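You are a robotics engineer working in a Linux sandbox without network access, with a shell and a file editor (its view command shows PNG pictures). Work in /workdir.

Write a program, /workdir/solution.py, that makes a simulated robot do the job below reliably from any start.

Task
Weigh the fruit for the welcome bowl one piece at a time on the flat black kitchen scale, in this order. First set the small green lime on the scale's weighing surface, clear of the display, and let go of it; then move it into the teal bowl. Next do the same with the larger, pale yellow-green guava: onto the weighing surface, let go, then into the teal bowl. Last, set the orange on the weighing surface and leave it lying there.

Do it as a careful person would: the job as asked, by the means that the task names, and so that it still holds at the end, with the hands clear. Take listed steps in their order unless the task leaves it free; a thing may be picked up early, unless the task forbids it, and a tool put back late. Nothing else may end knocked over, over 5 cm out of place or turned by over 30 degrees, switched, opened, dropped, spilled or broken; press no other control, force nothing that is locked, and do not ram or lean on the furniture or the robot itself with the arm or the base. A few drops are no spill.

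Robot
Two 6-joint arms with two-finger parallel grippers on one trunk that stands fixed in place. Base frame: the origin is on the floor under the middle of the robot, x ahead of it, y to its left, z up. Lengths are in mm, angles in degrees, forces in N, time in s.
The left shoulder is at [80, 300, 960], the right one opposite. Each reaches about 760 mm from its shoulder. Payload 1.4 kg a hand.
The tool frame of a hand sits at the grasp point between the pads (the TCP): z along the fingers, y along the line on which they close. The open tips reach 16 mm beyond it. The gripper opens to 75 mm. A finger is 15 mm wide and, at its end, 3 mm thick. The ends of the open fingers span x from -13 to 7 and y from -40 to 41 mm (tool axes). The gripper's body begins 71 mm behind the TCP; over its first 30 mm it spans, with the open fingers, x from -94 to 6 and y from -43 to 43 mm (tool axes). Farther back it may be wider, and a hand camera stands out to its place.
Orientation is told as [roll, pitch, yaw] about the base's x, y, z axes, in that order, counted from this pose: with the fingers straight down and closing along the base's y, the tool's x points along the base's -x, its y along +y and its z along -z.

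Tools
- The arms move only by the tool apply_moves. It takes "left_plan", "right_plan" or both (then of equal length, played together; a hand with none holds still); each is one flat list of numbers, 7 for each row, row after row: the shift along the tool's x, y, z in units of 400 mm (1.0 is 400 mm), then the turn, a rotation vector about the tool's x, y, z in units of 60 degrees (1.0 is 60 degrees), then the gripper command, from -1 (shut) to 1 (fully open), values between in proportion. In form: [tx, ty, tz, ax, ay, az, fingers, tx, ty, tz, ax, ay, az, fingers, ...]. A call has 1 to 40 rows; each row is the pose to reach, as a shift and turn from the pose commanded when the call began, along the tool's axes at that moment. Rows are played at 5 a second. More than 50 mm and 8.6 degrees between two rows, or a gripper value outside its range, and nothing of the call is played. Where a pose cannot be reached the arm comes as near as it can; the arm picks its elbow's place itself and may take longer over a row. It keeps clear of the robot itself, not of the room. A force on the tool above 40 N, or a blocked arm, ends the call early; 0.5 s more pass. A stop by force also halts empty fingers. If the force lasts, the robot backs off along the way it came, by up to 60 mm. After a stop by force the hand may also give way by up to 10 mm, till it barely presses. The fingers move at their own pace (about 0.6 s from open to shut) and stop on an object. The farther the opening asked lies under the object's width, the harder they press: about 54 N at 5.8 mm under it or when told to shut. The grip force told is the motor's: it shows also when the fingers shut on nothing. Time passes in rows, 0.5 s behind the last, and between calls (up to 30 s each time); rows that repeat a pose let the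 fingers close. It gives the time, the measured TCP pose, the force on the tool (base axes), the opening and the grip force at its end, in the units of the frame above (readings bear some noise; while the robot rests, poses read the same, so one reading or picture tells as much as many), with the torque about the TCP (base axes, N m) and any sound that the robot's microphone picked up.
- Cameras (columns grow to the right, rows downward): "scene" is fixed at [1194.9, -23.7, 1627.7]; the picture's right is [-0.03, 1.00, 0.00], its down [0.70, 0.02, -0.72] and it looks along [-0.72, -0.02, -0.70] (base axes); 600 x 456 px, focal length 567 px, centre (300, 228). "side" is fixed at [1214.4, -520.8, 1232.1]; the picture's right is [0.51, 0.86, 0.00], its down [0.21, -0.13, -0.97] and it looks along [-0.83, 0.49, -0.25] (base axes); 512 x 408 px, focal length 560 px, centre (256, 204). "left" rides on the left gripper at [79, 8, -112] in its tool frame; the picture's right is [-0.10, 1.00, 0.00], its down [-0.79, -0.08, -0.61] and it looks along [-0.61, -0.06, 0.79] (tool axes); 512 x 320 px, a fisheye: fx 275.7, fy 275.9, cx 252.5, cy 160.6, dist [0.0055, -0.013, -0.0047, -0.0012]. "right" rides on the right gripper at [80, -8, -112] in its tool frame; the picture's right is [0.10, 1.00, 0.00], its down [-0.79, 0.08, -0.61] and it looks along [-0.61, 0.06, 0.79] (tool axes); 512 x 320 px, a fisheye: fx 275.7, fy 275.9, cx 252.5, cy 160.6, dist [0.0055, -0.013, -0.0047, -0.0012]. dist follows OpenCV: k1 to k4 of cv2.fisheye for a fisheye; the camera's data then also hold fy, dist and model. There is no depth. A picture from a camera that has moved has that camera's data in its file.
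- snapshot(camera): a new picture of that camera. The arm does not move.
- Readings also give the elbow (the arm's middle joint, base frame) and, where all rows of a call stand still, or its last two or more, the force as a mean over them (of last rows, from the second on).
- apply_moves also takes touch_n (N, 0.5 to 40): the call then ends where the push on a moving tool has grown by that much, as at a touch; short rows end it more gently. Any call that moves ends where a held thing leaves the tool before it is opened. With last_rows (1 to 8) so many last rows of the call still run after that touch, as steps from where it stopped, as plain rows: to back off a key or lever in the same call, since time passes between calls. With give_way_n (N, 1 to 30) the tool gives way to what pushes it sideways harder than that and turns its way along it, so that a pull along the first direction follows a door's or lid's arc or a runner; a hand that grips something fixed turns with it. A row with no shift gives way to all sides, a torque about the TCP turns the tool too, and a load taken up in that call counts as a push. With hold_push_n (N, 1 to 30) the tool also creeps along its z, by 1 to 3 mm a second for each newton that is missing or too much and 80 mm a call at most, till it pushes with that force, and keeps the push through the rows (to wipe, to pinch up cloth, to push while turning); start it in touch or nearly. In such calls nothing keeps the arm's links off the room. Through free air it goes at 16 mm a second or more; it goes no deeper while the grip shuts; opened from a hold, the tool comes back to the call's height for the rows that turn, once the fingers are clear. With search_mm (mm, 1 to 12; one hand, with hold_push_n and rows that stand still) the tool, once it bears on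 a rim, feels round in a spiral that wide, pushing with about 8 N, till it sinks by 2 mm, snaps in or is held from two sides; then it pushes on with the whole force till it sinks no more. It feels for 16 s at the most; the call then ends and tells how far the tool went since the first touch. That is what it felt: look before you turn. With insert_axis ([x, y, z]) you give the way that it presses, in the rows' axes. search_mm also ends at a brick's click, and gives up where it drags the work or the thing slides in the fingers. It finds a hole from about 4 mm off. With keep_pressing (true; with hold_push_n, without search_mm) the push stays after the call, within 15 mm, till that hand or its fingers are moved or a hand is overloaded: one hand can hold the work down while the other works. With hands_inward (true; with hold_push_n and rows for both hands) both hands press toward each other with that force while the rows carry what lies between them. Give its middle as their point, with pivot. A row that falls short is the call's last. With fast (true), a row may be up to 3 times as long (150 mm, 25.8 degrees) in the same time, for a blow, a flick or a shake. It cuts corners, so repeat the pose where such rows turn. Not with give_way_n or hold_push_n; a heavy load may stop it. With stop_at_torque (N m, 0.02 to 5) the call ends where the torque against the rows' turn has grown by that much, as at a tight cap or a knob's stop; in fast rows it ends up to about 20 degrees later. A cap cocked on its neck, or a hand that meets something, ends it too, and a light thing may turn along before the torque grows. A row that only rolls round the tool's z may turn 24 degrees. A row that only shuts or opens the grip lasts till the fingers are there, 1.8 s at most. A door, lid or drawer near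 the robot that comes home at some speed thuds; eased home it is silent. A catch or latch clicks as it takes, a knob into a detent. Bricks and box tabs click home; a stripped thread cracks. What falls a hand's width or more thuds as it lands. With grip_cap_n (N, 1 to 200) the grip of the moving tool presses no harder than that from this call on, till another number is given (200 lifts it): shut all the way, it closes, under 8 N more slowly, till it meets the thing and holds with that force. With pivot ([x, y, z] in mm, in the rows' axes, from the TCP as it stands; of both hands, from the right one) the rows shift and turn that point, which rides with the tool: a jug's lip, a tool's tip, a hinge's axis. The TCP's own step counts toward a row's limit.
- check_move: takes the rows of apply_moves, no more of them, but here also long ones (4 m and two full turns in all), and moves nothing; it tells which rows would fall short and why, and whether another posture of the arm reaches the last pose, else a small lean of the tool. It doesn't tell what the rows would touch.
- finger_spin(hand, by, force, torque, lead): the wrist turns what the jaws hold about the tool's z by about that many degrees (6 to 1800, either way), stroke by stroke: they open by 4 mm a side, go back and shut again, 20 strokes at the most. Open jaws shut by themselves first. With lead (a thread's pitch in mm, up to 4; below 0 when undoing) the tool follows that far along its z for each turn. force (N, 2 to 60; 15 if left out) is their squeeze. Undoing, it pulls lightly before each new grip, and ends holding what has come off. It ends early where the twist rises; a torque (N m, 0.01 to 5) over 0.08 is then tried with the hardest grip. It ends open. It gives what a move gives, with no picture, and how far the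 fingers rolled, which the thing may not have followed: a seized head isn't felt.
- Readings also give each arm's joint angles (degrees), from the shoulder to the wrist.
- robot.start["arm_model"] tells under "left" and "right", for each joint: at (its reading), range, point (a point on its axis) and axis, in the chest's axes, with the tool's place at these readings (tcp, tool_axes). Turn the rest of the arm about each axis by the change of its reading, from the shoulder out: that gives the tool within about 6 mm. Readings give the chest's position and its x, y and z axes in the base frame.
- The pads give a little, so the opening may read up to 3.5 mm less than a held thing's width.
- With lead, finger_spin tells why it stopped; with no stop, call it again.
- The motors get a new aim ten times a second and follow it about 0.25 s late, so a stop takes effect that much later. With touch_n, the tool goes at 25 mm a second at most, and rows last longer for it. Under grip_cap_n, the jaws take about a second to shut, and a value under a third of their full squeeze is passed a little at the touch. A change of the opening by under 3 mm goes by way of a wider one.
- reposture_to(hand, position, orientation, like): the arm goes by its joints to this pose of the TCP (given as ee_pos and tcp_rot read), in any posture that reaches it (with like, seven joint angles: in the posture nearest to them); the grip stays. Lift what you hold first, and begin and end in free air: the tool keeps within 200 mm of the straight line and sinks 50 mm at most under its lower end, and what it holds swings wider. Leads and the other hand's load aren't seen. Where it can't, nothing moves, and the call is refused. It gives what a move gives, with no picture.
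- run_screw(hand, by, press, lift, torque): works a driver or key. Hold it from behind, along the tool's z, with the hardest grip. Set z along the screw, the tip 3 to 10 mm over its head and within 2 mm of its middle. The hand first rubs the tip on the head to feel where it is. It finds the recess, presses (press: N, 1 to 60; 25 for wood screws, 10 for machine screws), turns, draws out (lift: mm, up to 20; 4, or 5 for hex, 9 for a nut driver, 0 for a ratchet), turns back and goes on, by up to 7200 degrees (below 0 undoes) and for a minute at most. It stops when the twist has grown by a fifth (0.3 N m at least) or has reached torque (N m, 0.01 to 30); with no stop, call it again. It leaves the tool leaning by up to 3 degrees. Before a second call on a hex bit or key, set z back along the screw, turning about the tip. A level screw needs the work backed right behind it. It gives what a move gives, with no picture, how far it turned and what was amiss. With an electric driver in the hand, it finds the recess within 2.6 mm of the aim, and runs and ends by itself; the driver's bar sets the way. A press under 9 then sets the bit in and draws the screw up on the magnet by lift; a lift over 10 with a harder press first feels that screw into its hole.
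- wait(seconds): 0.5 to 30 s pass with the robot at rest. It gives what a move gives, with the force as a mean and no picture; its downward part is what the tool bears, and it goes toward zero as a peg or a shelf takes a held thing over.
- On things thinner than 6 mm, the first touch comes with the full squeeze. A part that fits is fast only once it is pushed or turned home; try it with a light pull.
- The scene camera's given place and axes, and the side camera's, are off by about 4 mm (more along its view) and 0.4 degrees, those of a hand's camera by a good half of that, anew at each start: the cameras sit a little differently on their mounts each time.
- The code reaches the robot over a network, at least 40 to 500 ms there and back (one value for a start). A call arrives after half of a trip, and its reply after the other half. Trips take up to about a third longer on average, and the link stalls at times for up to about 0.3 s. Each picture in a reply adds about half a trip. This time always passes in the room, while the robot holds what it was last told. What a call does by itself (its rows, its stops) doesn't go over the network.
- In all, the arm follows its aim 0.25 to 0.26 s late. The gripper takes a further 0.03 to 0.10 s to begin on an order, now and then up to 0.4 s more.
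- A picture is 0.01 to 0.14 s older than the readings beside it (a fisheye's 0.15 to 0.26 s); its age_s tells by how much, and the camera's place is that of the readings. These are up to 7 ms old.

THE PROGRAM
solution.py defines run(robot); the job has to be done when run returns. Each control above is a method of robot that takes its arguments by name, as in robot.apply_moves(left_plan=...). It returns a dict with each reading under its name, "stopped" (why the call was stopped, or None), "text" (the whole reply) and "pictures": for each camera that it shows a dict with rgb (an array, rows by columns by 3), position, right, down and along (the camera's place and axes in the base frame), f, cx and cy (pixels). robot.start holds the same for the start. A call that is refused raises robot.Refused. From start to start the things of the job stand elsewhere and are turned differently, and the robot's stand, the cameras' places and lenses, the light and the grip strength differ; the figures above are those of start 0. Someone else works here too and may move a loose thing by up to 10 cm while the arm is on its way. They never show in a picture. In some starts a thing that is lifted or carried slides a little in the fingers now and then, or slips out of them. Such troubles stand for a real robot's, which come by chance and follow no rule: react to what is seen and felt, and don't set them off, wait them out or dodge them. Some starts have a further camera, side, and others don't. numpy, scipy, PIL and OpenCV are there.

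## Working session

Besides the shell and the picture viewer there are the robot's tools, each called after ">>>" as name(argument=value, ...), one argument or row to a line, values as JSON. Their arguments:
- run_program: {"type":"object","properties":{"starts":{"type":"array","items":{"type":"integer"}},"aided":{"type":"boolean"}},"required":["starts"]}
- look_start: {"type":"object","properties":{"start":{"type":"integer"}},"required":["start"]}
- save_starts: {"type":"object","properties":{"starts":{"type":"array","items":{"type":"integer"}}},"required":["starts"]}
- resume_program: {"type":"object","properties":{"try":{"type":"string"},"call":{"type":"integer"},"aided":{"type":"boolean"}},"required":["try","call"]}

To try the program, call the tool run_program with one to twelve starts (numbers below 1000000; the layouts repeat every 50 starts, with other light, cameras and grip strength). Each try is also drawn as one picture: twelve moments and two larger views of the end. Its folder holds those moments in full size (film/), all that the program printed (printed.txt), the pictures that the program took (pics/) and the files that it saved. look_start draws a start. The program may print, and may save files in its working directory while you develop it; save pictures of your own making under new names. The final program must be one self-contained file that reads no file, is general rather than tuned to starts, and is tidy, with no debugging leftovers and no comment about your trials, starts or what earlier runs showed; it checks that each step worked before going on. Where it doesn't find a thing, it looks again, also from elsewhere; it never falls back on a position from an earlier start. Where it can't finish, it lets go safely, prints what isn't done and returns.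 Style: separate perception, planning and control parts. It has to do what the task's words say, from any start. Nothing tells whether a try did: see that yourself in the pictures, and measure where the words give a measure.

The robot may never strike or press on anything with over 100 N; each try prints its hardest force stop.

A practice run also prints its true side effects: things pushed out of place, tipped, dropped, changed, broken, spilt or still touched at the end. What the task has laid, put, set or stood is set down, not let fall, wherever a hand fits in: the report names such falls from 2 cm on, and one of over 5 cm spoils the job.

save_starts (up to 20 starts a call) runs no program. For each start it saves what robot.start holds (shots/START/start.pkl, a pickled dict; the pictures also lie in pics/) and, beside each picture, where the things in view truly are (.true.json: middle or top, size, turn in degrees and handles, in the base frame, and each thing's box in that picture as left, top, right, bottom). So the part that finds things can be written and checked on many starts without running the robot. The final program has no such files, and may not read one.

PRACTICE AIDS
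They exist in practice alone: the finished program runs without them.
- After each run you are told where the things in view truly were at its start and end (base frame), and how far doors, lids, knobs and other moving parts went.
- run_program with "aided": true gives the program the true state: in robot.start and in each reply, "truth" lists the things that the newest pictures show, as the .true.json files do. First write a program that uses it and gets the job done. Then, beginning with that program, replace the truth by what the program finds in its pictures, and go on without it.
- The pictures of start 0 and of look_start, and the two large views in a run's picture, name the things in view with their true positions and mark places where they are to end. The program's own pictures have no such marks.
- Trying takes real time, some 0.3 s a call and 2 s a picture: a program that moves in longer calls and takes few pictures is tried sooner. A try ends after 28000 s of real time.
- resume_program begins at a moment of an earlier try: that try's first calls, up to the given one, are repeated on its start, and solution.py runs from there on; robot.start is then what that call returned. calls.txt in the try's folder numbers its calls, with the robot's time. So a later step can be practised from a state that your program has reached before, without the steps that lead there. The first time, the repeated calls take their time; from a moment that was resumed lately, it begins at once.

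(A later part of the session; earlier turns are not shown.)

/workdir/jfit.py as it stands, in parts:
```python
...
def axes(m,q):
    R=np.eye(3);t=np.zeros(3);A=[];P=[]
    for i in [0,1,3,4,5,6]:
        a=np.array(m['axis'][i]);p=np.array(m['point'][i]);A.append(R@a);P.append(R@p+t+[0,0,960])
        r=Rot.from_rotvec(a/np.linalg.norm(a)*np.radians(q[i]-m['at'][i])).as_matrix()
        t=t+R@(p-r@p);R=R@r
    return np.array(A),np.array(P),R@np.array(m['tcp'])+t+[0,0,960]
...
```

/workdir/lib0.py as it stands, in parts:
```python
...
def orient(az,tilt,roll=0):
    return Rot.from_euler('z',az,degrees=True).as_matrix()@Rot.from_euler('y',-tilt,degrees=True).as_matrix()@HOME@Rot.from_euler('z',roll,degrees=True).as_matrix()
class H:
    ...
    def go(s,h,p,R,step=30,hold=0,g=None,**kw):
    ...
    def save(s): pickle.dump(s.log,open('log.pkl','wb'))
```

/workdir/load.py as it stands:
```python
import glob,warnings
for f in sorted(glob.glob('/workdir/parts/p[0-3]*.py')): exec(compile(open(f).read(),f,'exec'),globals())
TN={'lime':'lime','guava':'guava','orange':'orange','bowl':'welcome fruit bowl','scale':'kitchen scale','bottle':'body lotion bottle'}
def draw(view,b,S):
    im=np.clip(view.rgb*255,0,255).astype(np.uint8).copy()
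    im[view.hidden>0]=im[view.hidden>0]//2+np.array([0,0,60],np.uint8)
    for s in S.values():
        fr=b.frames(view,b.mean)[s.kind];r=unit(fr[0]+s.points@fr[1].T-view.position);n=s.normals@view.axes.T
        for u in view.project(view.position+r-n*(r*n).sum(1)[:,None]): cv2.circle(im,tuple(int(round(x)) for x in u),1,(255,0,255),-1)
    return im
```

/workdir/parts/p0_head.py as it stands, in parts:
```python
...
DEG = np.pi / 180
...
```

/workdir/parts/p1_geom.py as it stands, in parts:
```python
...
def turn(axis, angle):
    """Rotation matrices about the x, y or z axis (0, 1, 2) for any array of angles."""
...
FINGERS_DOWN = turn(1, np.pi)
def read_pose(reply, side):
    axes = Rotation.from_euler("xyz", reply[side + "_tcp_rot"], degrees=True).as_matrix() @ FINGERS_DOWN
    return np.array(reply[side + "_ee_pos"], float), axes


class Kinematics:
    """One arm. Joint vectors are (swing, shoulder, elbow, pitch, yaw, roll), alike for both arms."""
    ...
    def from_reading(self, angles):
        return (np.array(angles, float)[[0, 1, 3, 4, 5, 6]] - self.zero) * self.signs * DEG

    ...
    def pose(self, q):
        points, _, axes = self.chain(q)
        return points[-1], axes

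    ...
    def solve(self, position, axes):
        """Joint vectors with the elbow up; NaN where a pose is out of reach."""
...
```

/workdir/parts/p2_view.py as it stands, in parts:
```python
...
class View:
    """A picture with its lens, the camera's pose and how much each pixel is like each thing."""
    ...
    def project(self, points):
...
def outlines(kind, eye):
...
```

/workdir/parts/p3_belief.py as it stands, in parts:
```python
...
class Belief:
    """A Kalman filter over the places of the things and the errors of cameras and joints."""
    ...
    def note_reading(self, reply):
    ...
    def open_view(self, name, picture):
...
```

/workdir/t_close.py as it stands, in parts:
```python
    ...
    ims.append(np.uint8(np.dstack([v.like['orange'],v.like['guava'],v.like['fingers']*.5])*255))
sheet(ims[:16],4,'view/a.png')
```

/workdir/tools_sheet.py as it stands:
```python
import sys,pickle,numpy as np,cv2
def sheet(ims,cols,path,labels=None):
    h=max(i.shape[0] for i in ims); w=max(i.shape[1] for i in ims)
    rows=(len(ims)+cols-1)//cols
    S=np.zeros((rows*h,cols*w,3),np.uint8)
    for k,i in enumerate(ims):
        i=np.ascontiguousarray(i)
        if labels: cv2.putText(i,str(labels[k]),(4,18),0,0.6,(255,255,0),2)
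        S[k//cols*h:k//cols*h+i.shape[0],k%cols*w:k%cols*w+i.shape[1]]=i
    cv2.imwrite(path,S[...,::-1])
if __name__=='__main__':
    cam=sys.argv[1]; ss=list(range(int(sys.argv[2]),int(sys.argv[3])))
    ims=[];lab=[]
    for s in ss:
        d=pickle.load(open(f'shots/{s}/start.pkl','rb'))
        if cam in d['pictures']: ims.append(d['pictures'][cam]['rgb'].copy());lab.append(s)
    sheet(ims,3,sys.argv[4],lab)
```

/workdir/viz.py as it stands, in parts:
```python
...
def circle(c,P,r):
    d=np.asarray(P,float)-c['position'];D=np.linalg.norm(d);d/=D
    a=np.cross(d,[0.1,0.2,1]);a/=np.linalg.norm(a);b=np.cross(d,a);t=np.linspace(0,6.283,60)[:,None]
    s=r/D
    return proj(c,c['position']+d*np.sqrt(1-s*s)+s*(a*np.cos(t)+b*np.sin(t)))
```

```bash
cd /workdir && cat > calib2.py <<'E'
from load import *
import pickle,sys
out,res=pickle.load(open('calib.pkl','rb'))
np.set_printoptions(suppress=True,linewidth=200,precision=1)
for s in range(1,7):
    st=pickle.load(open(f'runs/006_start{s}/log.pkl','rb'))[-1][2];b=Belief(st)
    for side in ('right','left'):
        print(s,side)
        for o in out:
            if o['s']!=s or o['side']!=side: continue
            sd=np.sqrt(np.diag(o['C']))
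            Z=turn(2,-o['q'][0]);arm=b.arms[side]
            tcp,ax=arm.pose(o['q']);Rc=o['true'][1]@o['given'][1].T
            dt=o['true'][0]+Rc@(tcp-o['given'][0])-tcp
            print('   ',o['i']%9,(o['q']/DEG).round(0),'rot',Z@o['rot']/DEG,'dTCP',Z@dt,'sd %.1f %.1f'%(sd[:3].max(),sd[3:].max()/DEG),'inl %.2f'%o['inl'],len(o['names']))
E
python calib2.py | head -82
```

```text
1 right
    0 [-0. 18. 69. 88.  0. -0.] rot [-1.   0.   0.6] dTCP [-3.4 -3.1 12.7] sd 2.3 0.3 inl 0.81 6
    1 [19. 24. 60. 88. -0.  1.] rot [-2.5 -0.7 -0.2] dTCP [-7.2  4.6 14.2] sd 3.2 0.6 inl 0.91 5
    2 [30. 40. 40. 76. -0.  0.] rot [-1.5 -1.  -0.1] dTCP [-4.8  2.7  4.2] sd 1.4 0.2 inl 0.92 6
    3 [28. 39. 44. 73. -1. 27.] rot [-1.6 -1.3  0.3] dTCP [-6.2  6.7  2.6] sd 0.9 0.2 inl 0.94 6
    4 [32. 46. 29. 64.  0.  1.] rot [-2.  -0.7 -0.4] dTCP [-3.4  5.7  3.2] sd 3.8 0.6 inl 0.99 4
    5 [31. 54. 18. 63.  0.  0.] rot [-2.9 -3.8 -6.1] dTCP [-20.1  31.7  -7.9] sd 8.4 1.6 inl 1.00 2
    6 [31. 56. 16. 60.  0. -3.] rot [-2.5 -0.6 -2.4] dTCP [-9.6 17.9 -7.4] sd 8.7 1.5 inl 1.00 2
    7 [20. 55. 18. 61.  0. -2.] rot [-2.1 -3.5 -6.4] dTCP [-12.8  27.8  13.2] sd 18.7 4.0 inl 1.00 1
    8 [ 5. 31. 50. 74. -0.  0.] rot [-1.  -1.4  0.2] dTCP [-5.5  2.1  2.4] sd 1.6 0.3 inl 0.92 4
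1 left
    0 [-0. 19. 68. 87. -0. -0.] rot [ 0.3  0.4 -0.6] dTCP [ 9.   0.9 -5.1] sd 3.8 0.5 inl 0.92 5
    1 [-9. 20. 65. 88.  0. -1.] rot [ 0.7  0.3 -0.3] dTCP [ 5.8  1.7 -1.5] sd 2.7 0.4 inl 0.93 5
    2 [-30.  39.  40.  76.   0.  -0.] rot [ 0.1 -0.2 -0. ] dTCP [ 1.4  5.1 -2.3] sd 2.5 0.4 inl 0.89 3
    3 [-33.  39.  43.  73.  -1.  27.] rot [1.  0.4 0.1] dTCP [ 4.6 -0.4 -1.7] sd 2.0 0.3 inl 0.99 4
    4 [-32.  46.  29.  64.  -0.   1.] rot [ 1.2  0.1 -0.1] dTCP [ 3.9 -1.4 -4. ] sd 2.0 0.3 inl 0.94 3
    5 [-31.  52.  22.  61.  -0.   1.] rot [ 1.  -0.1 -0.4] dTCP [ 4.   0.8 -4.4] sd 2.2 0.3 inl 0.96 3
    6 [-29.  55.  18.  58.   1.  -4.] rot [1.2 1.2 0.7] dTCP [ 6.9 -4.8 -1.2] sd 3.6 0.6 inl 0.96 3
    7 [-20.  55.  17.  61.   0.  -2.] rot [ 0.8 -0.9  0.1] dTCP [ 2.1 -0.3 -5.3] sd 7.2 1.3 inl 0.98 2
    8 [-5. 32. 49. 75. -0. -0.] rot [ 0.7 -0.4 -0.2] dTCP [ 4.8 -2.4 -4.9] sd 3.1 0.4 inl 0.97 5
2 right
    0 [-0. 18. 69. 84.  0. -0.] rot [ 0.2  5.2 -2.4] dTCP [10.6 -7.  -2.3] sd 6.4 0.7 inl 0.92 5
    1 [ 9. 19. 68. 84. -0.  1.] rot [ 0.2  5.4 -2.7] dTCP [ 7.3 -7.3 -2.5] sd 2.8 0.4 inl 0.88 5
    2 [30. 39. 42. 77. -1.  1.] rot [ 0.6  5.8 -2.9] dTCP [ -4.3 -14.1  -8.1] sd 1.5 0.2 inl 0.91 6
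    3 [28. 39. 44. 74. -2. 27.] rot [ 0.2  5.6 -2.9] dTCP [ -4.  -10.1 -10.2] sd 1.2 0.3 inl 0.97 5
    4 [32. 46. 29. 63.  0.  0.] rot [ 1.4  6.1 -2.7] dTCP [ -8.3 -12.  -24.2] sd 1.4 0.3 inl 0.96 6
    5 [31. 52. 21. 61.  0.  0.] rot [-8.9  9.2 -5.9] dTCP [-7.7 39.1 -3.5] sd 17.5 2.8 inl 1.00 2
    6 [31. 55. 24. 63. -0.  0.] rot [-7.4  3.4 -8.6] dTCP [-25.4  33.7  -0.6] sd 6.8 1.2 inl 1.00 3
    7 [20. 54. 26. 62. -0. -0.] rot [ 3.8 -1.4  2.3] dTCP [-34.5 -10.6 -23.6] sd 1.7 0.5 inl 0.93 3
    8 [ 5. 30. 48. 74. -1.  0.] rot [ 1.6 -0.9 -2.5] dTCP [12.6 -3.6 13.8] sd 2.0 0.3 inl 0.89 5
2 left
    0 [-0. 19. 67. 88.  0. -0.] rot [-2.7 -1.6 -6.2] dTCP [-0.2  3.1  2.5] sd 3.1 0.4 inl 0.95 5
    1 [-14.  22.  62.  88.   0.  -0.] rot [-2.5 -2.  -5.9] dTCP [-1.5  5.5  2.1] sd 4.2 0.8 inl 0.97 4
    2 [-30.  40.  39.  76.  -0.  -0.] rot [ 0.4 -1.  -5.7] dTCP [-6.   3.   6.7] sd 1.7 0.3 inl 0.96 5
    3 [-33.  39.  44.  73.  -1.  27.] rot [ 0.3 -1.2 -6. ] dTCP [-1.6  2.9  6.7] sd 2.2 0.2 inl 0.94 4
    4 [-32.  47.  29.  64.   0.   1.] rot [ 2.4 -0.7 -6.1] dTCP [-7.7  1.8  8.1] sd 2.0 0.3 inl 0.93 4
    5 [-31.  53.  17.  63.  -0.   0.] rot [ 2.7 -0.6 -6.2] dTCP [-3.8  3.8  8.1] sd 3.2 0.5 inl 0.91 3
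    6 [-30.  53.  23.  58.   0.  -2.] rot [ 3.  -1.5 -6.1] dTCP [-6.   3.9 11.9] sd 2.9 0.5 inl 0.91 3
    7 [-20.  54.  16.  62.   0.  -1.] rot [ 3.2 -0.1 -5.7] dTCP [-5.5  2.   0.9] sd 2.3 0.3 inl 0.93 4
    8 [-5. 34. 48. 76. -0. -0.] rot [-0.2 -1.2 -6.2] dTCP [-5.6  4.2  6.9] sd 2.2 0.3 inl 0.94 6
3 right
    0 [ 0. 18. 70. 87.  0.  0.] rot [-5.4  1.1  3.2] dTCP [-10.1   6.8  14.2] sd 2.8 0.3 inl 0.91 5
    1 [20. 24. 60. 87. -0.  1.] rot [-5.   1.4  3.2] dTCP [0.7 1.9 4.5] sd 2.5 0.4 inl 0.89 5
    2 [30. 38. 43. 74. -0. -0.] rot [-5.4  1.8  2.5] dTCP [-0.  -1.   1.1] sd 2.2 0.2 inl 0.96 6
    3 [28. 39. 42. 74. -1. 27.] rot [-5.4  1.3  2.9] dTCP [-1.4  1.6 -2.3] sd 1.7 0.2 inl 0.91 6
    4 [32. 46. 31. 62.  0.  0.] rot [-5.7  1.5  1. ] dTCP [-0.8  1.7 -3.8] sd 2.6 0.3 inl 0.99 5
    5 [30. 57. 15. 65. -0.  0.] rot [-5.9  0.8  0.9] dTCP [-3.2  6.   0.8] sd 2.6 0.5 inl 1.00 4
    6 [30. 58. 14. 63.  0. -2.] rot [-5.8  1.6  0.7] dTCP [-3.   4.9 -6.2] sd 2.5 0.5 inl 1.00 4
    7 [20. 54. 21. 60.  0. -1.] rot [-5.7  1.5  1.1] dTCP [-2.   4.3 -4. ] sd 5.4 0.7 inl 0.94 4
    8 [ 5. 30. 51. 74. -0.  0.] rot [-4.8  0.7  2.5] dTCP [-4.   2.3 -2.4] sd 1.8 0.3 inl 0.91 5
3 left
    0 [-0. 17. 70. 88. -0. -0.] rot [ 0.1  3.  -1.4] dTCP [10.3  0.4 -3.5] sd 5.0 0.5 inl 0.93 4
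    1 [-19.  23.  60.  87.   0.  -1.] rot [ 1.2  2.6 -0.9] dTCP [0.7 6.1 4.1] sd 3.9 0.6 inl 0.95 5
    2 [-30.  41.  38.  76.   0.  -0.] rot [ 1.3  2.6 -0.4] dTCP [-1.3  6.1 -0.5] sd 1.6 0.3 inl 0.92 5
    3 [-33.  38.  45.  73.  -1.  27.] rot [ 1.4  2.6 -0.4] dTCP [-1.3  5.9 -0.9] sd 1.4 0.2 inl 0.94 5
    4 [-32.  45.  32.  62.   0.   1.] rot [ 1.5  2.6 -0.5] dTCP [-0.5  3.4 -3.6] sd 1.3 0.2 inl 0.93 4
    5 [-30.  53.  19.  63.   0.   1.] rot [ 1.3  4.  -0.4] dTCP [ -6.    4.7 -17. ] sd 1.4 0.2 inl 0.88 4
    6 [-30.  54.  18.  61.   0.  -2.] rot [ 1.4  2.9 -0.5] dTCP [-4.3  3.9 -8.5] sd 1.9 0.3 inl 0.92 4
    7 [-20.  54.  21.  60.   0.  -1.] rot [ 1.5  2.7 -0.3] dTCP [-3.5  1.9 -8.6] sd 1.6 0.3 inl 0.96 4
    8 [-4. 32. 47. 75.  0.  0.] rot [ 1.1  2.5 -0.8] dTCP [ 1.   1.1 -2. ] sd 2.7 0.4 inl 0.93 5
4 right
    0 [-0. 17. 70. 87. -0. -0.] rot [-0.8  2.9 -3.2] dTCP [-0.9  1.5 15.1] sd 3.0 0.3 inl 0.91 5
    1 [16. 22. 62. 87. -0.  1.] rot [-0.2  1.  -2.6] dTCP [-1.6 -0.2 -1.1] sd 2.4 0.3 inl 0.95 5
    2 [30. 39. 41. 75. -0.  0.] rot [ 0.8  2.7 -2.4] dTCP [-0.3 -4.4 -1.7] sd 2.0 0.3 inl 0.96 5
    3 [27. 39. 44. 73. -1. 27.] rot [ 0.6  2.3 -2.3] dTCP [-0.3 -2.5 -4.1] sd 1.7 0.2 inl 0.98 5
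    4 [32. 46. 30. 63.  0.  1.] rot [ 1.2  2.7 -2.2] dTCP [-0.7 -3.9 -6.1] sd 1.9 0.3 inl 0.99 5
    5 [31. 53. 20. 62.  0.  0.] rot [ 1.3  3.2 -1.8] dTCP [ -3.5   0.3 -11. ] sd 2.0 0.3 inl 0.98 5
    6 [30. 58. 14. 61.  0. -5.] rot [ 1.4  1.6 -1.6] dTCP [-2.5  0.4 -3.6] sd 2.0 0.3 inl 0.97 5
    7 [19. 53. 19. 60.  0. -2.] rot [ 1.3  2.6 -2. ] dTCP [-3.9  1.3 -9.2] sd 3.8 0.5 inl 0.93 4
    8 [ 5. 32. 48. 74. -0.  0.] rot [ 1.3  2.5 -2.1] dTCP [ 4.   2.1 -3.3] sd 4.3 0.6 inl 0.89 4
4 left
    0 [ 0. 19. 68. 88.  0. -0.] rot [-1.  -2.9  1.4] dTCP [6.7 2.3 1.4] sd 3.2 0.4 inl 0.95 5
    1 [-13.  22.  63.  88.   0.  -0.] rot [-0.2 -3.2  1.6] dTCP [ 1.5 -0.9  6.6] sd 3.8 0.5 inl 0.95 5
    2 [-30.  40.  40.  76.   0.  -0.] rot [-0.7 -3.2  1.7] dTCP [-0.6 -6.3  6.6] sd 1.3 0.2 inl 0.89 5
    3 [-33.  38.  45.  72.  -1.  28.] rot [-0.6 -3.   1.7] dTCP [ 0.5 -7.6  7.2] sd 1.8 0.2 inl 0.96 4
    4 [-32.  45.  32.  62.  -0.   0.] rot [-1.2 -2.8  0.8] dTCP [-1.7 -7.6  9.8] sd 2.3 0.3 inl 0.83 4
    5 [-31.  55.  19.  63.  -0.   0.] rot [ -4.6  -8.5 -11.2] dTCP [18.8 55.1 14.2] sd 17.9 2.3 inl 0.92 3
    6 [-30.  55.  19.  58.   1.  -4.] rot [-0.4 -4.  -0.1] dTCP [-6.2 -5.8  2.2] sd 8.0 1.4 inl 0.93 2
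    7 [-22.  55.  19.  60.   1.  -2.] rot [-0.7 -3.5  0.2] dTCP [-2.6 -5.7  4.2] sd 6.7 1.2 inl 0.97 2
    8 [-5. 31. 51. 74.  1.  0.] rot [-0.8 -0.7  1.2] dTCP [-5.5 -0.4 -3.5] sd 1.9 0.3 inl 0.95 5
5 right
    0 [ 0. 19. 68. 88.  0. -0.] rot [-0.5  0.2 -1.7] dTCP [-1.2 -1.3  6.3] sd 2.2 0.3 inl 0.82 4Exception ignored on flushing sys.stdout:
BrokenPipeError: [Errno 32] Broken pipe
```

```bash
cd /workdir && cat > calib3.py <<'E'
from load import *
import pickle,sys
out,res=pickle.load(open('calib.pkl','rb'))
O={(o['s'],o['i']):o for o in out}
np.set_printoptions(suppress=True,linewidth=200,precision=1)
for s in map(int,sys.argv[1:]):
    L=pickle.load(open(f'runs/006_start{s}/log.pkl','rb'));st=L[-1][2];b=Belief(st);t0=0
    for i,(tag,cam,snap,last) in enumerate(L[:-1]):
        v=View(cam,snap['pictures'][cam]);tcp,ax=read_pose(last,cam)
        d=v.position-(tcp+ax@b.mounts[cam][0]);w=Rotation.from_matrix(v.axes@(ax@b.mounts[cam][1]).T).as_rotvec()/DEG
        o=O.get((s,i));r=''
        if o and np.sqrt(np.diag(o['C']))[:3].max()<6:
            Z=turn(2,-o['q'][0]);Rc=o['true'][1]@o['given'][1].T;r=f"rot {Z@o['rot']/DEG} dTCP {Z@(o['true'][0]+Rc@(tcp-o['given'][0])-tcp)}"
        print(s,cam,i%9,'dt %.1f'%(last['time_s']-t0),'moved',d,w,'age',snap['pictures'][cam].get('age_s'),str(last['stopped'])[:12],r);t0=last['time_s']
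E
python calib3.py 2 4 5 6
```

```text
2 right 0 dt 2.8 moved [-0.1 -0.3 -0.2] [-0.  0.  0.] age 0.208 None 
2 right 1 dt 1.4 moved [ 0.3 -0.1 -0.1] [-0.  0. -0.] age 0.204 None rot [ 0.2  5.4 -2.7] dTCP [ 7.2 -7.3 -2.5]
2 right 2 dt 2.4 moved [0.5 0.7 0.3] [-0.  -0.1 -0.1] age 0.22 None rot [ 0.6  5.8 -2.9] dTCP [ -4.4 -14.1  -8.1]
2 right 3 dt 2.0 moved [ 0.1  0.1 -0.1] [-0.   0.1 -0.1] age 0.204 None rot [ 0.2  5.6 -2.9] dTCP [ -4.1 -10.1 -10.2]
2 right 4 dt 2.0 moved [1.3 0.5 2.1] [ 0.2 -0.4 -0.1] age 0.222 None rot [ 1.4  6.1 -2.7] dTCP [ -8.3 -12.  -24.2]
2 right 5 dt 1.2 moved [-0.2  0.1 -2.2] [-0.3  0.7 -0.1] age 0.218 None 
2 right 6 dt 1.0 moved [1.  0.2 1.2] [ 0.1 -0.1 -0.1] age 0.228 stopped in r 
2 right 7 dt 1.9 moved [ 0.7  0.2 -2. ] [-0.1  0.4 -0. ] age 0.209 stopped in r rot [ 3.8 -1.4  2.3] dTCP [-34.5 -10.6 -23.6]
2 right 8 dt 2.4 moved [ 0.3 -0.1  0.5] [-0.  -0.1 -0. ] age 0.235 None rot [ 1.6 -0.9 -2.5] dTCP [12.6 -3.6 13.8]
2 left 0 dt 5.4 moved [ 0.4 -0.2  0. ] [ 0.  -0.  -0.1] age 0.236 None rot [-2.7 -1.6 -6.2] dTCP [-0.2  3.1  2.5]
2 left 1 dt 1.7 moved [ 0.1  0.  -0.1] [ 0.1 -0.  -0.1] age 0.231 None rot [-2.5 -2.  -5.9] dTCP [-1.6  5.5  2.1]
2 left 2 dt 2.2 moved [ 0.   0.1 -0.4] [ 0.   0.  -0.1] age 0.248 None rot [ 0.4 -1.  -5.7] dTCP [-6.1  3.   6.7]
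2 left 3 dt 1.9 moved [ 0.6  0.5 -0.2] [ 0.1  0.1 -0. ] age 0.229 None rot [ 0.3 -1.2 -6. ] dTCP [-1.6  2.9  6.7]
2 left 4 dt 2.1 moved [ 0.  -0.2 -0.6] [ 0.1 -0.  -0. ] age 0.246 None rot [ 2.4 -0.7 -6.1] dTCP [-7.7  1.8  8.1]
2 left 5 dt 1.2 moved [ 0.4  0.1 -0.4] [ 0.1  0.  -0.1] age 0.239 None rot [ 2.7 -0.6 -6.2] dTCP [-3.8  3.8  8.1]
2 left 6 dt 1.1 moved [ 0.4 -0.2 -0.5] [ 0.1  0.1 -0. ] age 0.222 None rot [ 3.  -1.5 -6.1] dTCP [-5.9  3.9 11.9]
2 left 7 dt 1.6 moved [ 0.2 -0.2 -1.6] [0.2 0.3 0. ] age 0.227 None rot [ 3.2 -0.1 -5.7] dTCP [-5.5  2.   0.9]
2 left 8 dt 2.4 moved [ 0.2 -0.4 -0. ] [ 0.1  0.  -0. ] age 0.22 None rot [-0.2 -1.2 -6.2] dTCP [-5.6  4.2  6.9]
4 right 0 dt 3.5 moved [ 0.4  0.5 -0.1] [ 0.   0.1 -0.1] age 0.2 None rot [-0.8  2.9 -3.2] dTCP [-0.9  1.5 15.1]
4 right 1 dt 2.4 moved [-0.6  0.9  0.4] [ 0.  -0.1  0. ] age 0.206 None rot [-0.2  1.  -2.6] dTCP [-1.6 -0.2 -1.1]
4 right 2 dt 2.9 moved [-0.8  0.5  0.4] [ 0.1  0.  -0.1] age 0.201 None rot [ 0.8  2.7 -2.4] dTCP [-0.3 -4.4 -1.7]
4 right 3 dt 2.6 moved [-0.4  0.3  1.3] [ 0.  -0.1 -0.1] age 0.216 None rot [ 0.6  2.3 -2.3] dTCP [-0.3 -2.5 -4.1]
4 right 4 dt 2.8 moved [-1.   0.4  0.3] [ 0.  -0.  -0.1] age 0.202 None rot [ 1.2  2.7 -2.2] dTCP [-0.7 -3.9 -6.1]
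4 right 5 dt 1.9 moved [-0.5  0.2  2.7] [ 0.2 -0.4 -0. ] age 0.202 None rot [ 1.3  3.2 -1.8] dTCP [ -3.5   0.3 -11. ]
4 right 6 dt 2.0 moved [-0.1  0.9  0.1] [ 0.2 -0.2  0. ] age 0.209 None rot [ 1.4  1.6 -1.6] dTCP [-2.5  0.4 -3.6]
4 right 7 dt 2.7 moved [-0.6  0.8  0.4] [0. 0. 0.] age 0.194 None rot [ 1.3  2.6 -2. ] dTCP [-4.   1.4 -9.2]
4 right 8 dt 3.0 moved [-0.4  0.6  0.3] [-0.1  0.1 -0. ] age 0.199 None rot [ 1.3  2.5 -2.1] dTCP [ 4.   2.1 -3.3]
4 left 0 dt 6.8 moved [-0.3 -0.2 -0.2] [-0.  -0.1  0.1] age 0.181 None rot [-1.  -2.9  1.4] dTCP [6.7 2.3 1.4]
4 left 1 dt 2.4 moved [-0.1 -0.1  0.1] [-0.1  0.   0. ] age 0.194 None rot [-0.2 -3.2  1.6] dTCP [ 1.5 -0.9  6.6]
4 left 2 dt 3.1 moved [-0.7 -0.3 -0.1] [-0.1 -0.   0.1] age 0.185 None rot [-0.7 -3.2  1.7] dTCP [-0.6 -6.3  6.6]
4 left 3 dt 2.7 moved [-0.8  0.1 -0.2] [-0.1  0.  -0. ] age 0.194 None rot [-0.6 -3.   1.7] dTCP [ 0.5 -7.6  7.2]
4 left 4 dt 2.7 moved [-0.5 -0.1  0. ] [-0.1  0.   0.1] age 0.19 None rot [-1.2 -2.8  0.8] dTCP [-1.7 -7.6  9.8]
4 left 5 dt 1.9 moved [ 1.7 -1.6  0.2] [-0.4 -0.6  0.1] age 0.203 None 
4 left 6 dt 2.0 moved [-0.4 -0.3 -0.2] [-0.1  0.   0. ] age 0.193 None 
4 left 7 dt 2.3 moved [-0.2 -0.3  0. ] [-0.1  0.1 -0. ] age 0.203 None 
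4 left 8 dt 3.3 moved [-1.2 -0.8 -1.7] [0.  0.5 0. ] age 0.18 None rot [-0.8 -0.7  1.2] dTCP [-5.5 -0.4 -3.5]
5 right 0 dt 3.2 moved [-0.1 -0.1 -0.2] [ 0. -0. -0.] age 0.206 None rot [-0.5  0.2 -1.7] dTCP [-1.2 -1.3  6.3]
5 right 1 dt 1.8 moved [ 0.4 -0.5 -0.4] [0. 0. 0.] age 0.196 None rot [-0.8  0.5 -1.9] dTCP [-2.4  0.8  8.1]
5 right 2 dt 2.8 moved [ 1.  -0.5 -0.6] [0.  0.1 0. ] age 0.176 None rot [-0.4  0.7 -1.8] dTCP [-2.4  0.9  4.5]
5 right 3 dt 2.4 moved [ 0.2 -0.  -0.9] [ 0.1  0.  -0. ] age 0.186 None rot [-0.2  0.3 -1.3] dTCP [-3.   1.8  3.1]
5 right 4 dt 2.4 moved [ 0.7 -0.3 -1. ] [-0.1  0.  -0.1] age 0.203 None rot [ 0.   0.4 -1.7] dTCP [-2.9  1.3  1.5]
5 right 5 dt 1.5 moved [ 0.9 -0.4 -0. ] [ 0.1 -0.1 -0.1] age 0.199 None 
5 right 6 dt 1.4 moved [ 0.9 -0.4 -0.7] [-0.   0.1 -0.1] age 0.189 None 
5 right 7 dt 2.3 moved [ 0.7 -0.1  0.9] [ 0.1 -0.4 -0.1] age 0.182 None 
5 right 8 dt 2.8 moved [ 0.   0.4 -0.3] [-0.   0.1  0.1] age 0.182 None rot [ 0.2 -0.2 -1.7] dTCP [-3.9  0.2  2.5]
5 left 0 dt 6.2 moved [-0.  -0.  -0.4] [-0. -0. -0.] age 0.209 None rot [ 1.8 -0.2 -0.1] dTCP [  7.5  -3.2 -15.1]
5 left 1 dt 1.6 moved [-0.1 -0.  -0.4] [-0.  -0.  -0.1] age 0.182 None rot [1.7 0.9 0.2] dTCP [  8.6   2.7 -11.2]
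5 left 2 dt 3.0 moved [ 0.1 -0.2 -0.5] [ 0.  -0.  -0.1] age 0.189 None rot [3.  1.8 1.8] dTCP [0.6 2.9 3. ]
5 left 3 dt 2.5 moved [ 0.8  0.3 -0. ] [ 0.2 -0.1 -0.2] age 0.195 None rot [2.5 1.9 1.6] dTCP [0.7 4.2 2.1]
5 left 4 dt 2.3 moved [ 0.5 -0.3 -0.1] [ 0.  0. -0.] age 0.202 None rot [2.3 2.1 2.1] dTCP [ 1.4 -0.3 -0.6]
5 left 5 dt 1.6 moved [ 0.4 -0.3  1.6] [-0.3 -0.4 -0.1] age 0.195 None rot [2.  1.6 2. ] dTCP [-1.5  0.6 -1.3]
5 left 6 dt 1.5 moved [ 0.2  0.2 -1.2] [0.2 0.2 0. ] age 0.192 None rot [1.7 2.2 2.1] dTCP [-1.4  0.7 -4. ]
5 left 7 dt 1.9 moved [0.9 0.1 1.5] [-0.1 -0.3 -0.1] age 0.208 None rot [1.9 2.  2.3] dTCP [-2.2 -1.7 -3.8]
5 left 8 dt 2.8 moved [-0.6 -0.3  0.2] [ 0.   0.1 -0.1] age 0.188 None 
6 right 0 dt 3.2 moved [-0.   0.3  0.1] [-0.  -0.1  0.1] age 0.229 None rot [-4.1 -3.7 -1.6] dTCP [-4.8  2.6  6.9]
6 right 1 dt 2.1 moved [-0.1  0.5  0.3] [-0.1 -0.   0. ] age 0.229 None rot [-3.3 -3.  -1.3] dTCP [4.1 2.1 7. ]
6 right 2 dt 2.1 moved [-0.1  0.8  0.6] [ 0.  -0.1  0. ] age 0.249 None rot [-3.1 -3.1 -2.2] dTCP [3.4 5.3 8.1]
6 right 3 dt 2.1 moved [ 0.1 -0.   0.5] [-0.1 -0.  -0. ] age 0.246 None rot [-3.2 -3.4 -1.8] dTCP [2.2 7.3 6.5]
6 right 4 dt 2.2 moved [0.  0.5 0.8] [ 0. -0. -0.] age 0.229 None rot [-2.7 -2.5 -3.3] dTCP [ 3.7  9.2 10.9]
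6 right 5 dt 1.5 moved [-0.4  0.6  1. ] [-0.1 -0.  -0.1] age 0.232 None 
6 right 6 dt 1.4 moved [0.5 1.6 3. ] [ 0.3 -0.7 -0.1] age 0.243 None 
6 right 7 dt 1.8 moved [-0.3 -0.4  0.5] [-0.1  0.1 -0.1] age 0.244 None 
6 right 8 dt 2.5 moved [-0.4  0.  -0.7] [-0.   0.4 -0. ] age 0.243 None rot [-4.1 -2.  -2.9] dTCP [-8.9  8.3  3.9]
6 left 0 dt 5.3 moved [ 0.2  0.3 -0.5] [-0.1 -0.   0. ] age 0.18 None 
6 left 1 dt 1.9 moved [-0.1 -0.1 -0.1] [-0.  0.  0.] age 0.201 None 
6 left 2 dt 2.1 moved [ 0.2 -0.1 -0.3] [-0.   0.1  0. ] age 0.178 None 
6 left 3 dt 2.2 moved [ 0.   0.3 -0.3] [0.  0.1 0.1] age 0.195 None 
6 left 4 dt 2.1 moved [ 0.3  0.3 -0.5] [-0.1  0.  -0.1] age 0.181 None 
6 left 5 dt 1.3 moved [ 0.2  0.1 -0.3] [-0.1 -0.  -0. ] age 0.205 None 
6 left 6 dt 1.4 moved [ 0.2  0.  -0.1] [ 0.  0. -0.] age 0.206 None 
6 left 7 dt 1.5 moved [ 0.6  0.7 -0.7] [-0.   0.1  0. ] age 0.195 None 
6 left 8 dt 2.7 moved [ 0.5  0.4 -0.6] [ 0.  0. -0.] age 0.193 None 
```

```bash
cd /workdir && cat > t_dbg.py <<'E'
from load import *
import pickle,sys,time
from tools_sheet import sheet
out,res=pickle.load(open('calib.pkl','rb'))
O={(o['s'],o['i']):o for o in out}
ims=[]
for s,i,j in ((2,8,2),(2,7,4),(4,17,11),(1,7,4),(6,8,2),(4,1,0)):
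    L=pickle.load(open(f'runs/006_start{s}/log.pkl','rb'));st=L[-1][2];T={o['name']:o for o in st['truth']}
    b=Belief(st);tag,cam,snap,last=L[i];b.note_reading(last);v=b.open_view(cam,snap['pictures'][cam]);im=draw(v,b,{})
    o=O[s,j];g=o['given'];t=o['true']
    v.position=v.given[0]+v.given[1]@(g[1].T@(t[0]-g[0]));v.axes=v.given[1]@g[1].T@t[1]
    for n in ('scale','bowl','lime','guava','orange'):
        c=np.array(T[TN[n]]['centre'],float)
        if n not in FRUITS:c[2]=875
        for ol in outlines(n,v.position-c):
            for u in v.project(c+ol.points): cv2.circle(im,tuple(int(round(x)) for x in np.clip(u,-999,999)),1,(0,0,255),-1)
    cv2.putText(im,f'{s} {i}',(4,18),0,.6,(255,255,0),2);ims.append(im)
    print(s,i,last['stopped'],last['time_s'],snap.get('time_s'))
sheet(ims,3,'view/a.png')
E
python t_dbg.py
```

```text
2 8 None 17.1 None
2 7 stopped in row 6 (right hand): the force on the tool passed its limit at 40 N (the readings are from after the stop); the commanded pose is now the measured one 14.7 None
4 17 None 51.0 None
1 7 None 19.5 None
6 8 None 18.9 None
4 1 None 5.9 None
```

View /workdir/view/a.png

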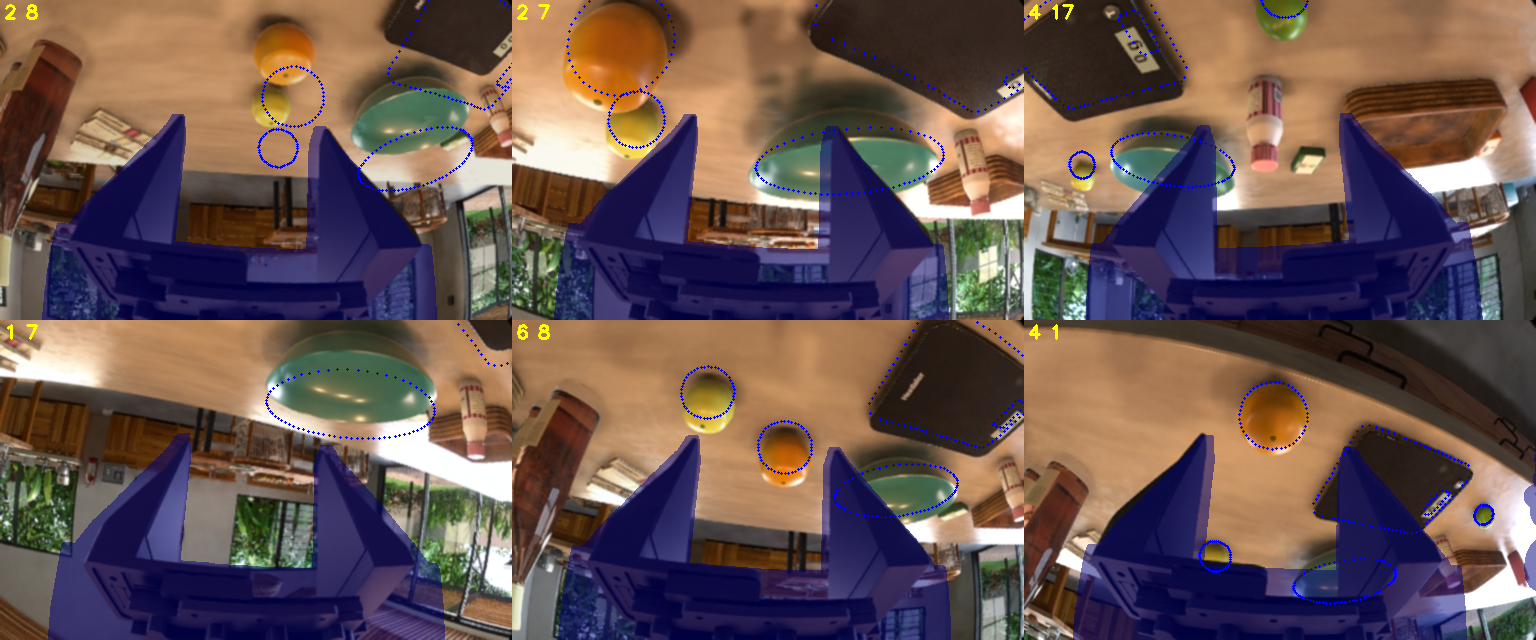

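```bash
cd /workdir && cp lib0.py solution.py && cat >> solution.py <<'E'
import io,contextlib,cv2
def shift(a,b):
    g=lambda r:cv2.cvtColor(r['rgb'],cv2.COLOR_RGB2GRAY)[:110,100:412].astype(np.float32)
    return np.round(cv2.phaseCorrelate(g(a),g(b),cv2.createHanningWindow((312,110),cv2.CV_32F))[0],1)
def run(robot):
    h=H(robot);side='right';sy=-1
    with contextlib.redirect_stdout(io.StringIO()): h.go(side,[306,300*sy,1020],orient(0,0))
    for az,rad,z,tilt,roll in ((5,450,1050,25,0),(30,480,1030,25,0),(32,560,1040,40,0),(28,640,1050,52,0),(28,690,1050,62,-25),(14,600,1050,45,0),(5,450,1050,25,0),(0,330,1040,5,0),(5,450,1050,25,0)):
        a=np.radians(-sy*az)
        with contextlib.redirect_stdout(io.StringIO()): h.go(side,[60+rad*np.cos(a),300*sy+rad*np.sin(a),z],orient(-sy*az,tilt,roll),hold=1)
        st=h.last['stopped'];P=[]
        for k in range(6):
            if k>=4: h.last=robot.wait(seconds=1.0)
            P.append(h.snap(side,f'{side} {az} {rad} {tilt} {roll}')['pictures'][side])
        print(az,rad,tilt,str(st)[:10],' '.join(str(shift(P[-1],p)) for p in P[:-1]),np.round(np.array(P[0]['position'])-P[-1]['position'],1))
    h.log.append(('start','',robot.start,{}))
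    h.save()
E
```

```text
(no output)
```

>>> run_program(
  starts=[2,1],
  aided=true,
)

```text
start 2: the program ran to its end; ended at 57 s after 82 calls; force stops 2, the hardest at 40 N; side effects: none; picture: runs/007_start2/film.png
truly, at the start (base frame, mm): lime middle [498.0, 269.0, 893.0], turned 59.0 degrees; kitchen scale pan top [500.0, -8.0, 893.0], turned 180.0 degrees; welcome fruit bowl middle [701.0, 20.0, 906.0], turned -89.0 degrees; guava middle [740.0, -206.0, 904.0], turned -18.0 degrees; orange middle [620.0, -213.0, 909.0], turned -153.0 degrees; kitchen scale tare button middle [445.0, 96.0, 894.0], slid to -0.0 (shut 0.0, open 2.0); body lotion bottle middle [620.0, 180.0, 930.0], turned 75.0 degrees; kitchen scale middle [500.0, 10.0, 884.0], turned 180.0 degrees; gift basket middle [700.0, 430.0, 897.0], turned 94.0 degrees; rose wine bottle middle [648.0, -522.0, 1036.0], turned 122.0 degrees
truly, at the end (base frame, mm): lime middle [498.0, 269.0, 893.0], turned 59.0 degrees; kitchen scale pan top [500.0, -8.0, 893.0], turned 180.0 degrees; welcome fruit bowl middle [701.0, 20.0, 906.0], turned -89.0 degrees; guava middle [740.0, -206.0, 904.0], turned -18.0 degrees; orange middle [620.0, -213.0, 909.0], turned -153.0 degrees; kitchen scale tare button middle [445.0, 96.0, 894.0], slid to -0.0 (shut 0.0, open 2.0); rose wine bottle middle [648.0, -522.0, 1036.0], turned 122.0 degrees; kitchen scale middle [500.0, 10.0, 884.0], turned 180.0 degrees; body lotion bottle middle [620.0, 180.0, 930.0], turned 75.0 degrees; rose wine bottle middle [690.0, -602.0, 1036.0], turned 102.0 degrees; gift basket middle [700.0, 430.0, 897.0], turned 94.0 degrees
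truly, parts that move: kitchen scale tare button slides from 0 (shut) to 2 (open) mm: -0 at the start, -0 to -0 on the way, -0 at the end; gadget top drawer slides from 0 (shut) to 425 (open) mm: 0 at the start, 0 to 0 on the way, 0 at the end
5 450 25 None [0.2 0.2] [0.1 0.1] [0.2 0.1] [0.2 0.2] [0.1 0.1] [-0.1 -0.1 -0.1]
30 480 25 None [0.  0.1] [0.1 0.1] [0.1 0.1] [0.1 0.1] [0. 0.] [-0.1 -0.1  0. ]
32 560 40 None [0.2 7.8] [0.2 3.1] [0.2 0.6] [0.2 0.6] [0.2 0.3] [-0.2 -0.5 -1.1]
28 640 52 None [  2.8 -38. ] [  1.7 -35. ] [  1.7 -26.3] [  0.6 -15.8] [-0.1 -0.2] [ 7.6  3.9 27.8]
28 690 62 stopped in [-4.3 18.1] [-4.  16.7] [-0.9  4.1] [ 0.  -3.4] [ 0. -0.] [ -1.3  -0.9 -13.5]
14 600 45 stopped in [ -6.3 -43.4] [-3.2 40.6] [  5.1 -15. ] [  5.9 -30.3] [0.  0.2] [-3.2 -0.8 -7.2]
5 450 25 None [  0.1 -14.8] [-0.  -7.8] [-0.1 -1.1] [-0.  -0.9] [-0.1 -0.8] [1.7 0.2 2. ]
0 330 5 None [ 0.  -0.1] [ 0.  -0.1] [ 0.1 -0. ] [ 0.1 -0. ] [0.1 0. ] [0.1 0.1 0. ]
5 450 25 None [0.  0.2] [-0.  -0.1] [ 0.2 -0.1] [-0.  -0.1] [ 0. -0.] [-0.1 -0.3  0.3]

start 1: the program ran to its end; ended at 84 s after 82 calls; force stops 0; side effects: none; picture: runs/007_start1/film.png
truly, at the start (base frame, mm): lime middle [516.0, 208.0, 893.0], turned -33.0 degrees; kitchen scale pan top [470.0, 12.0, 893.0], turned 180.0 degrees; welcome fruit bowl middle [719.0, 70.0, 906.0], turned -83.0 degrees; guava middle [632.0, -227.0, 904.0], turned 28.0 degrees; orange middle [483.0, -142.0, 909.0], turned 110.0 degrees; kitchen scale tare button middle [415.0, 116.0, 894.0], slid to -0.0 (shut 0.0, open 2.0); kitchen scale middle [470.0, 30.0, 884.0], turned 180.0 degrees; body lotion bottle middle [620.0, 230.0, 930.0], turned 75.0 degrees; gift basket middle [670.0, 450.0, 897.0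], turned 94.0 degrees; rose wine bottle middle [648.0, -472.0, 1036.0], turned 122.0 degrees
truly, at the end (base frame, mm): lime middle [516.0, 208.0, 893.0], turned -33.0 degrees; kitchen scale pan top [470.0, 12.0, 893.0], turned 180.0 degrees; welcome fruit bowl middle [719.0, 70.0, 906.0], turned -83.0 degrees; guava middle [632.0, -227.0, 904.0], turned 28.0 degrees; orange middle [483.0, -142.0, 909.0], turned 110.0 degrees; kitchen scale tare button middle [415.0, 116.0, 894.0], slid to -0.0 (shut 0.0, open 2.0); rose wine bottle middle [648.0, -472.0, 1036.0], turned 122.0 degrees; kitchen scale middle [470.0, 30.0, 884.0], turned 180.0 degrees; body lotion bottle middle [620.0, 230.0, 930.0], turned 75.0 degrees; rose wine bottle middle [690.0, -552.0, 1036.0], turned 102.0 degrees; gift basket middle [670.0, 450.0, 897.0], turned 94.0 degrees; chocolate bar middle [878.0, -429.0, 879.0], turned 39.0 degrees
truly, parts that move: kitchen scale tare button slides from 0 (shut) to 2 (open) mm: -0 at the start, -0 to -0 on the way, -0 at the end
5 450 25 None [0.3 0.3] [0.3 0.3] [0.3 0.3] [0.2 0.2] [0.1 0.1] [-0.2 -0.1  0. ]
30 480 25 None [ 0.3 -0.1] [ 0.3 -0.1] [ 0.3 -0.1] [ 0.2 -0. ] [ 0.2 -0. ] [-0.1 -0.1  0.1]
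32 560 40 None [0.4 0.3] [0.4 0.4] [0.3 0.3] [0.3 0.3] [0.2 0.2] [ 0.  -0.3  0. ]
28 640 52 None [  0.6 -12.1] [  0.4 -10.2] [  0.4 -10.1] [  0.5 -10.1] [-0.1  0. ] [-0.9 -0.5  6.4]
28 690 62 None [-0.5  0.2] [-0.4  0.2] [-0.4  0.2] [-0.4  0.1] [-0.1  0.1] [-0.2  0.   0. ]
14 600 45 None [-0.2  0.3] [-0.1  0.1] [-0.2  0.3] [-0.2  0.2] [-0.2  0.1] [-0.1  0.  -0.1]
5 450 25 None [-0.1 -0.1] [-0.1 -0.1] [-0.1 -0.1] [-0.1 -0. ] [-0.1 -0.1] [ 0.2  0.2 -0.1]
0 330 5 None [ 0.4 -0.1] [ 0.3 -0. ] [ 0.4 -0. ] [ 0.3 -0.1] [ 0.1 -0. ] [ 0.1  0.1 -0.1]
5 450 25 None [0.4 0.4] [0.3 0.4] [0.3 0.3] [0.2 0.3] [0.2 0.2] [-0.2 -0.2  0. ]
```

```bash
cd /workdir && cat > lib1.py <<'E'
import pickle
np.set_printoptions(suppress=True,linewidth=200,precision=1)
class P:
    def __init__(s,robot,side):
        s.r=robot;s.side=side;s.k=Kinematics(robot.start,side);s.last=robot.start;s.aim=read_pose(robot.start,side);s.g=1.0;s.log=[]
    def q(s): return s.k.from_reading(s.last[s.side+'_joint angles'])
    def rep(s,q):
        p,R=s.k.pose(q)
        s.last=s.r.reposture_to(hand=s.side,position=[float(x) for x in p],orientation=[float(x) for x in Rotation.from_matrix(R@FINGERS_DOWN.T).as_euler('xyz',degrees=True)])
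        s.aim=p,R
    def play(s,ps,Rs,**kw):
        for i in range(0,len(ps),40):
            p0,R0=s.aim;rows=[]
            for p,R in zip(ps[i:i+40],Rs[i:i+40]): rows+=[*((p-p0)@R0/400),*(Rotation.from_matrix(R0.T@R).as_rotvec(degrees=True)/60),s.g]
            s.last=s.r.apply_moves(**{s.side+'_plan':[float(x) for x in rows]},**kw);s.aim=p,R
            if s.last['stopped']: s.aim=read_pose(s.last,s.side);print('STOP',s.last['stopped']);return
    def goq(s,q,step=5,hold=0,**kw):
        q0=s.k.solve(*s.aim)
        if np.isnan(q0).any(): q0=s.q()
        n=int(np.ceil(max(np.abs(q-q0).max()/DEG/step,np.linalg.norm(s.k.pose(q)[0]-s.aim[0])/(step*6))*1.5))+1
        t=np.r_[np.arange(1,n+1)/n,np.ones(hold)];t=(t*t*(3-2*t))[:,None]
        s.play(*s.k.pose(q0+(q-q0)*t),**kw)
    def snap(s,c=None,tag=''):
        c=c or s.side;r=s.r.snapshot(camera=c);s.log.append((tag,c,r,{k:v for k,v in s.last.items() if k!='pictures'}));return r['pictures'][c]
    def save(s): s.log.append(('start','',s.r.start,{}));pickle.dump(s.log,open('log.pkl','wb'))
def shift(a,b):
    g=lambda r:cv2.cvtColor(r['rgb'],cv2.COLOR_RGB2GRAY)[:110,100:412].astype(np.float32)
    return np.round(cv2.phaseCorrelate(g(a),g(b),cv2.createHanningWindow((312,110),cv2.CV_32F))[0][1],1)
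E
cat parts/p0_head.py parts/p1_geom.py lib1.py > solution.py && cat >> solution.py <<'E'
def run(robot):
    h=P(robot,'right');k=h.k
    q=np.array([0,5,95,70,0,0])*DEG
    t=h.last['time_s'];h.rep(q);print('rep',h.last['time_s']-t,(h.q()-q)/DEG,read_pose(h.last,'right')[0]-h.aim[0]);print(h.last['text'][:600])
    for bend,slope in ((40,80),(30,78),(20,76),(14,76),(9,76),(5,76),(20,76),(60,70),(9,76),(60,70)):
        q=np.array([25,slope-bend/2-(20 if bend<35 else 15),bend+k.straight/DEG,0,0,0])*DEG;q[3]=125*DEG-q[1]-q[2]
        t=h.last['time_s'];h.goq(q,hold=1);e0=(h.q()-q)/DEG;p0=read_pose(h.last,'right')[0]-h.aim[0];t=h.last['time_s']-t;Ps=[]
        for j in range(5):
            if j>=3: h.last=robot.wait(seconds=1.0)
            Ps.append(h.snap(tag=str(bend)))
        print(bend,h.aim[0].round(),'t %.1f'%t,'qerr',e0[:4],((h.q()-q)/DEG)[:4],'perr',p0,read_pose(h.last,'right')[0]-h.aim[0],'px',[float(shift(Ps[-1],p)) for p in Ps[:-1]],'F',np.array(h.last['right_wrist_force']))
    h.save()
E
```

```text
(no output)
```

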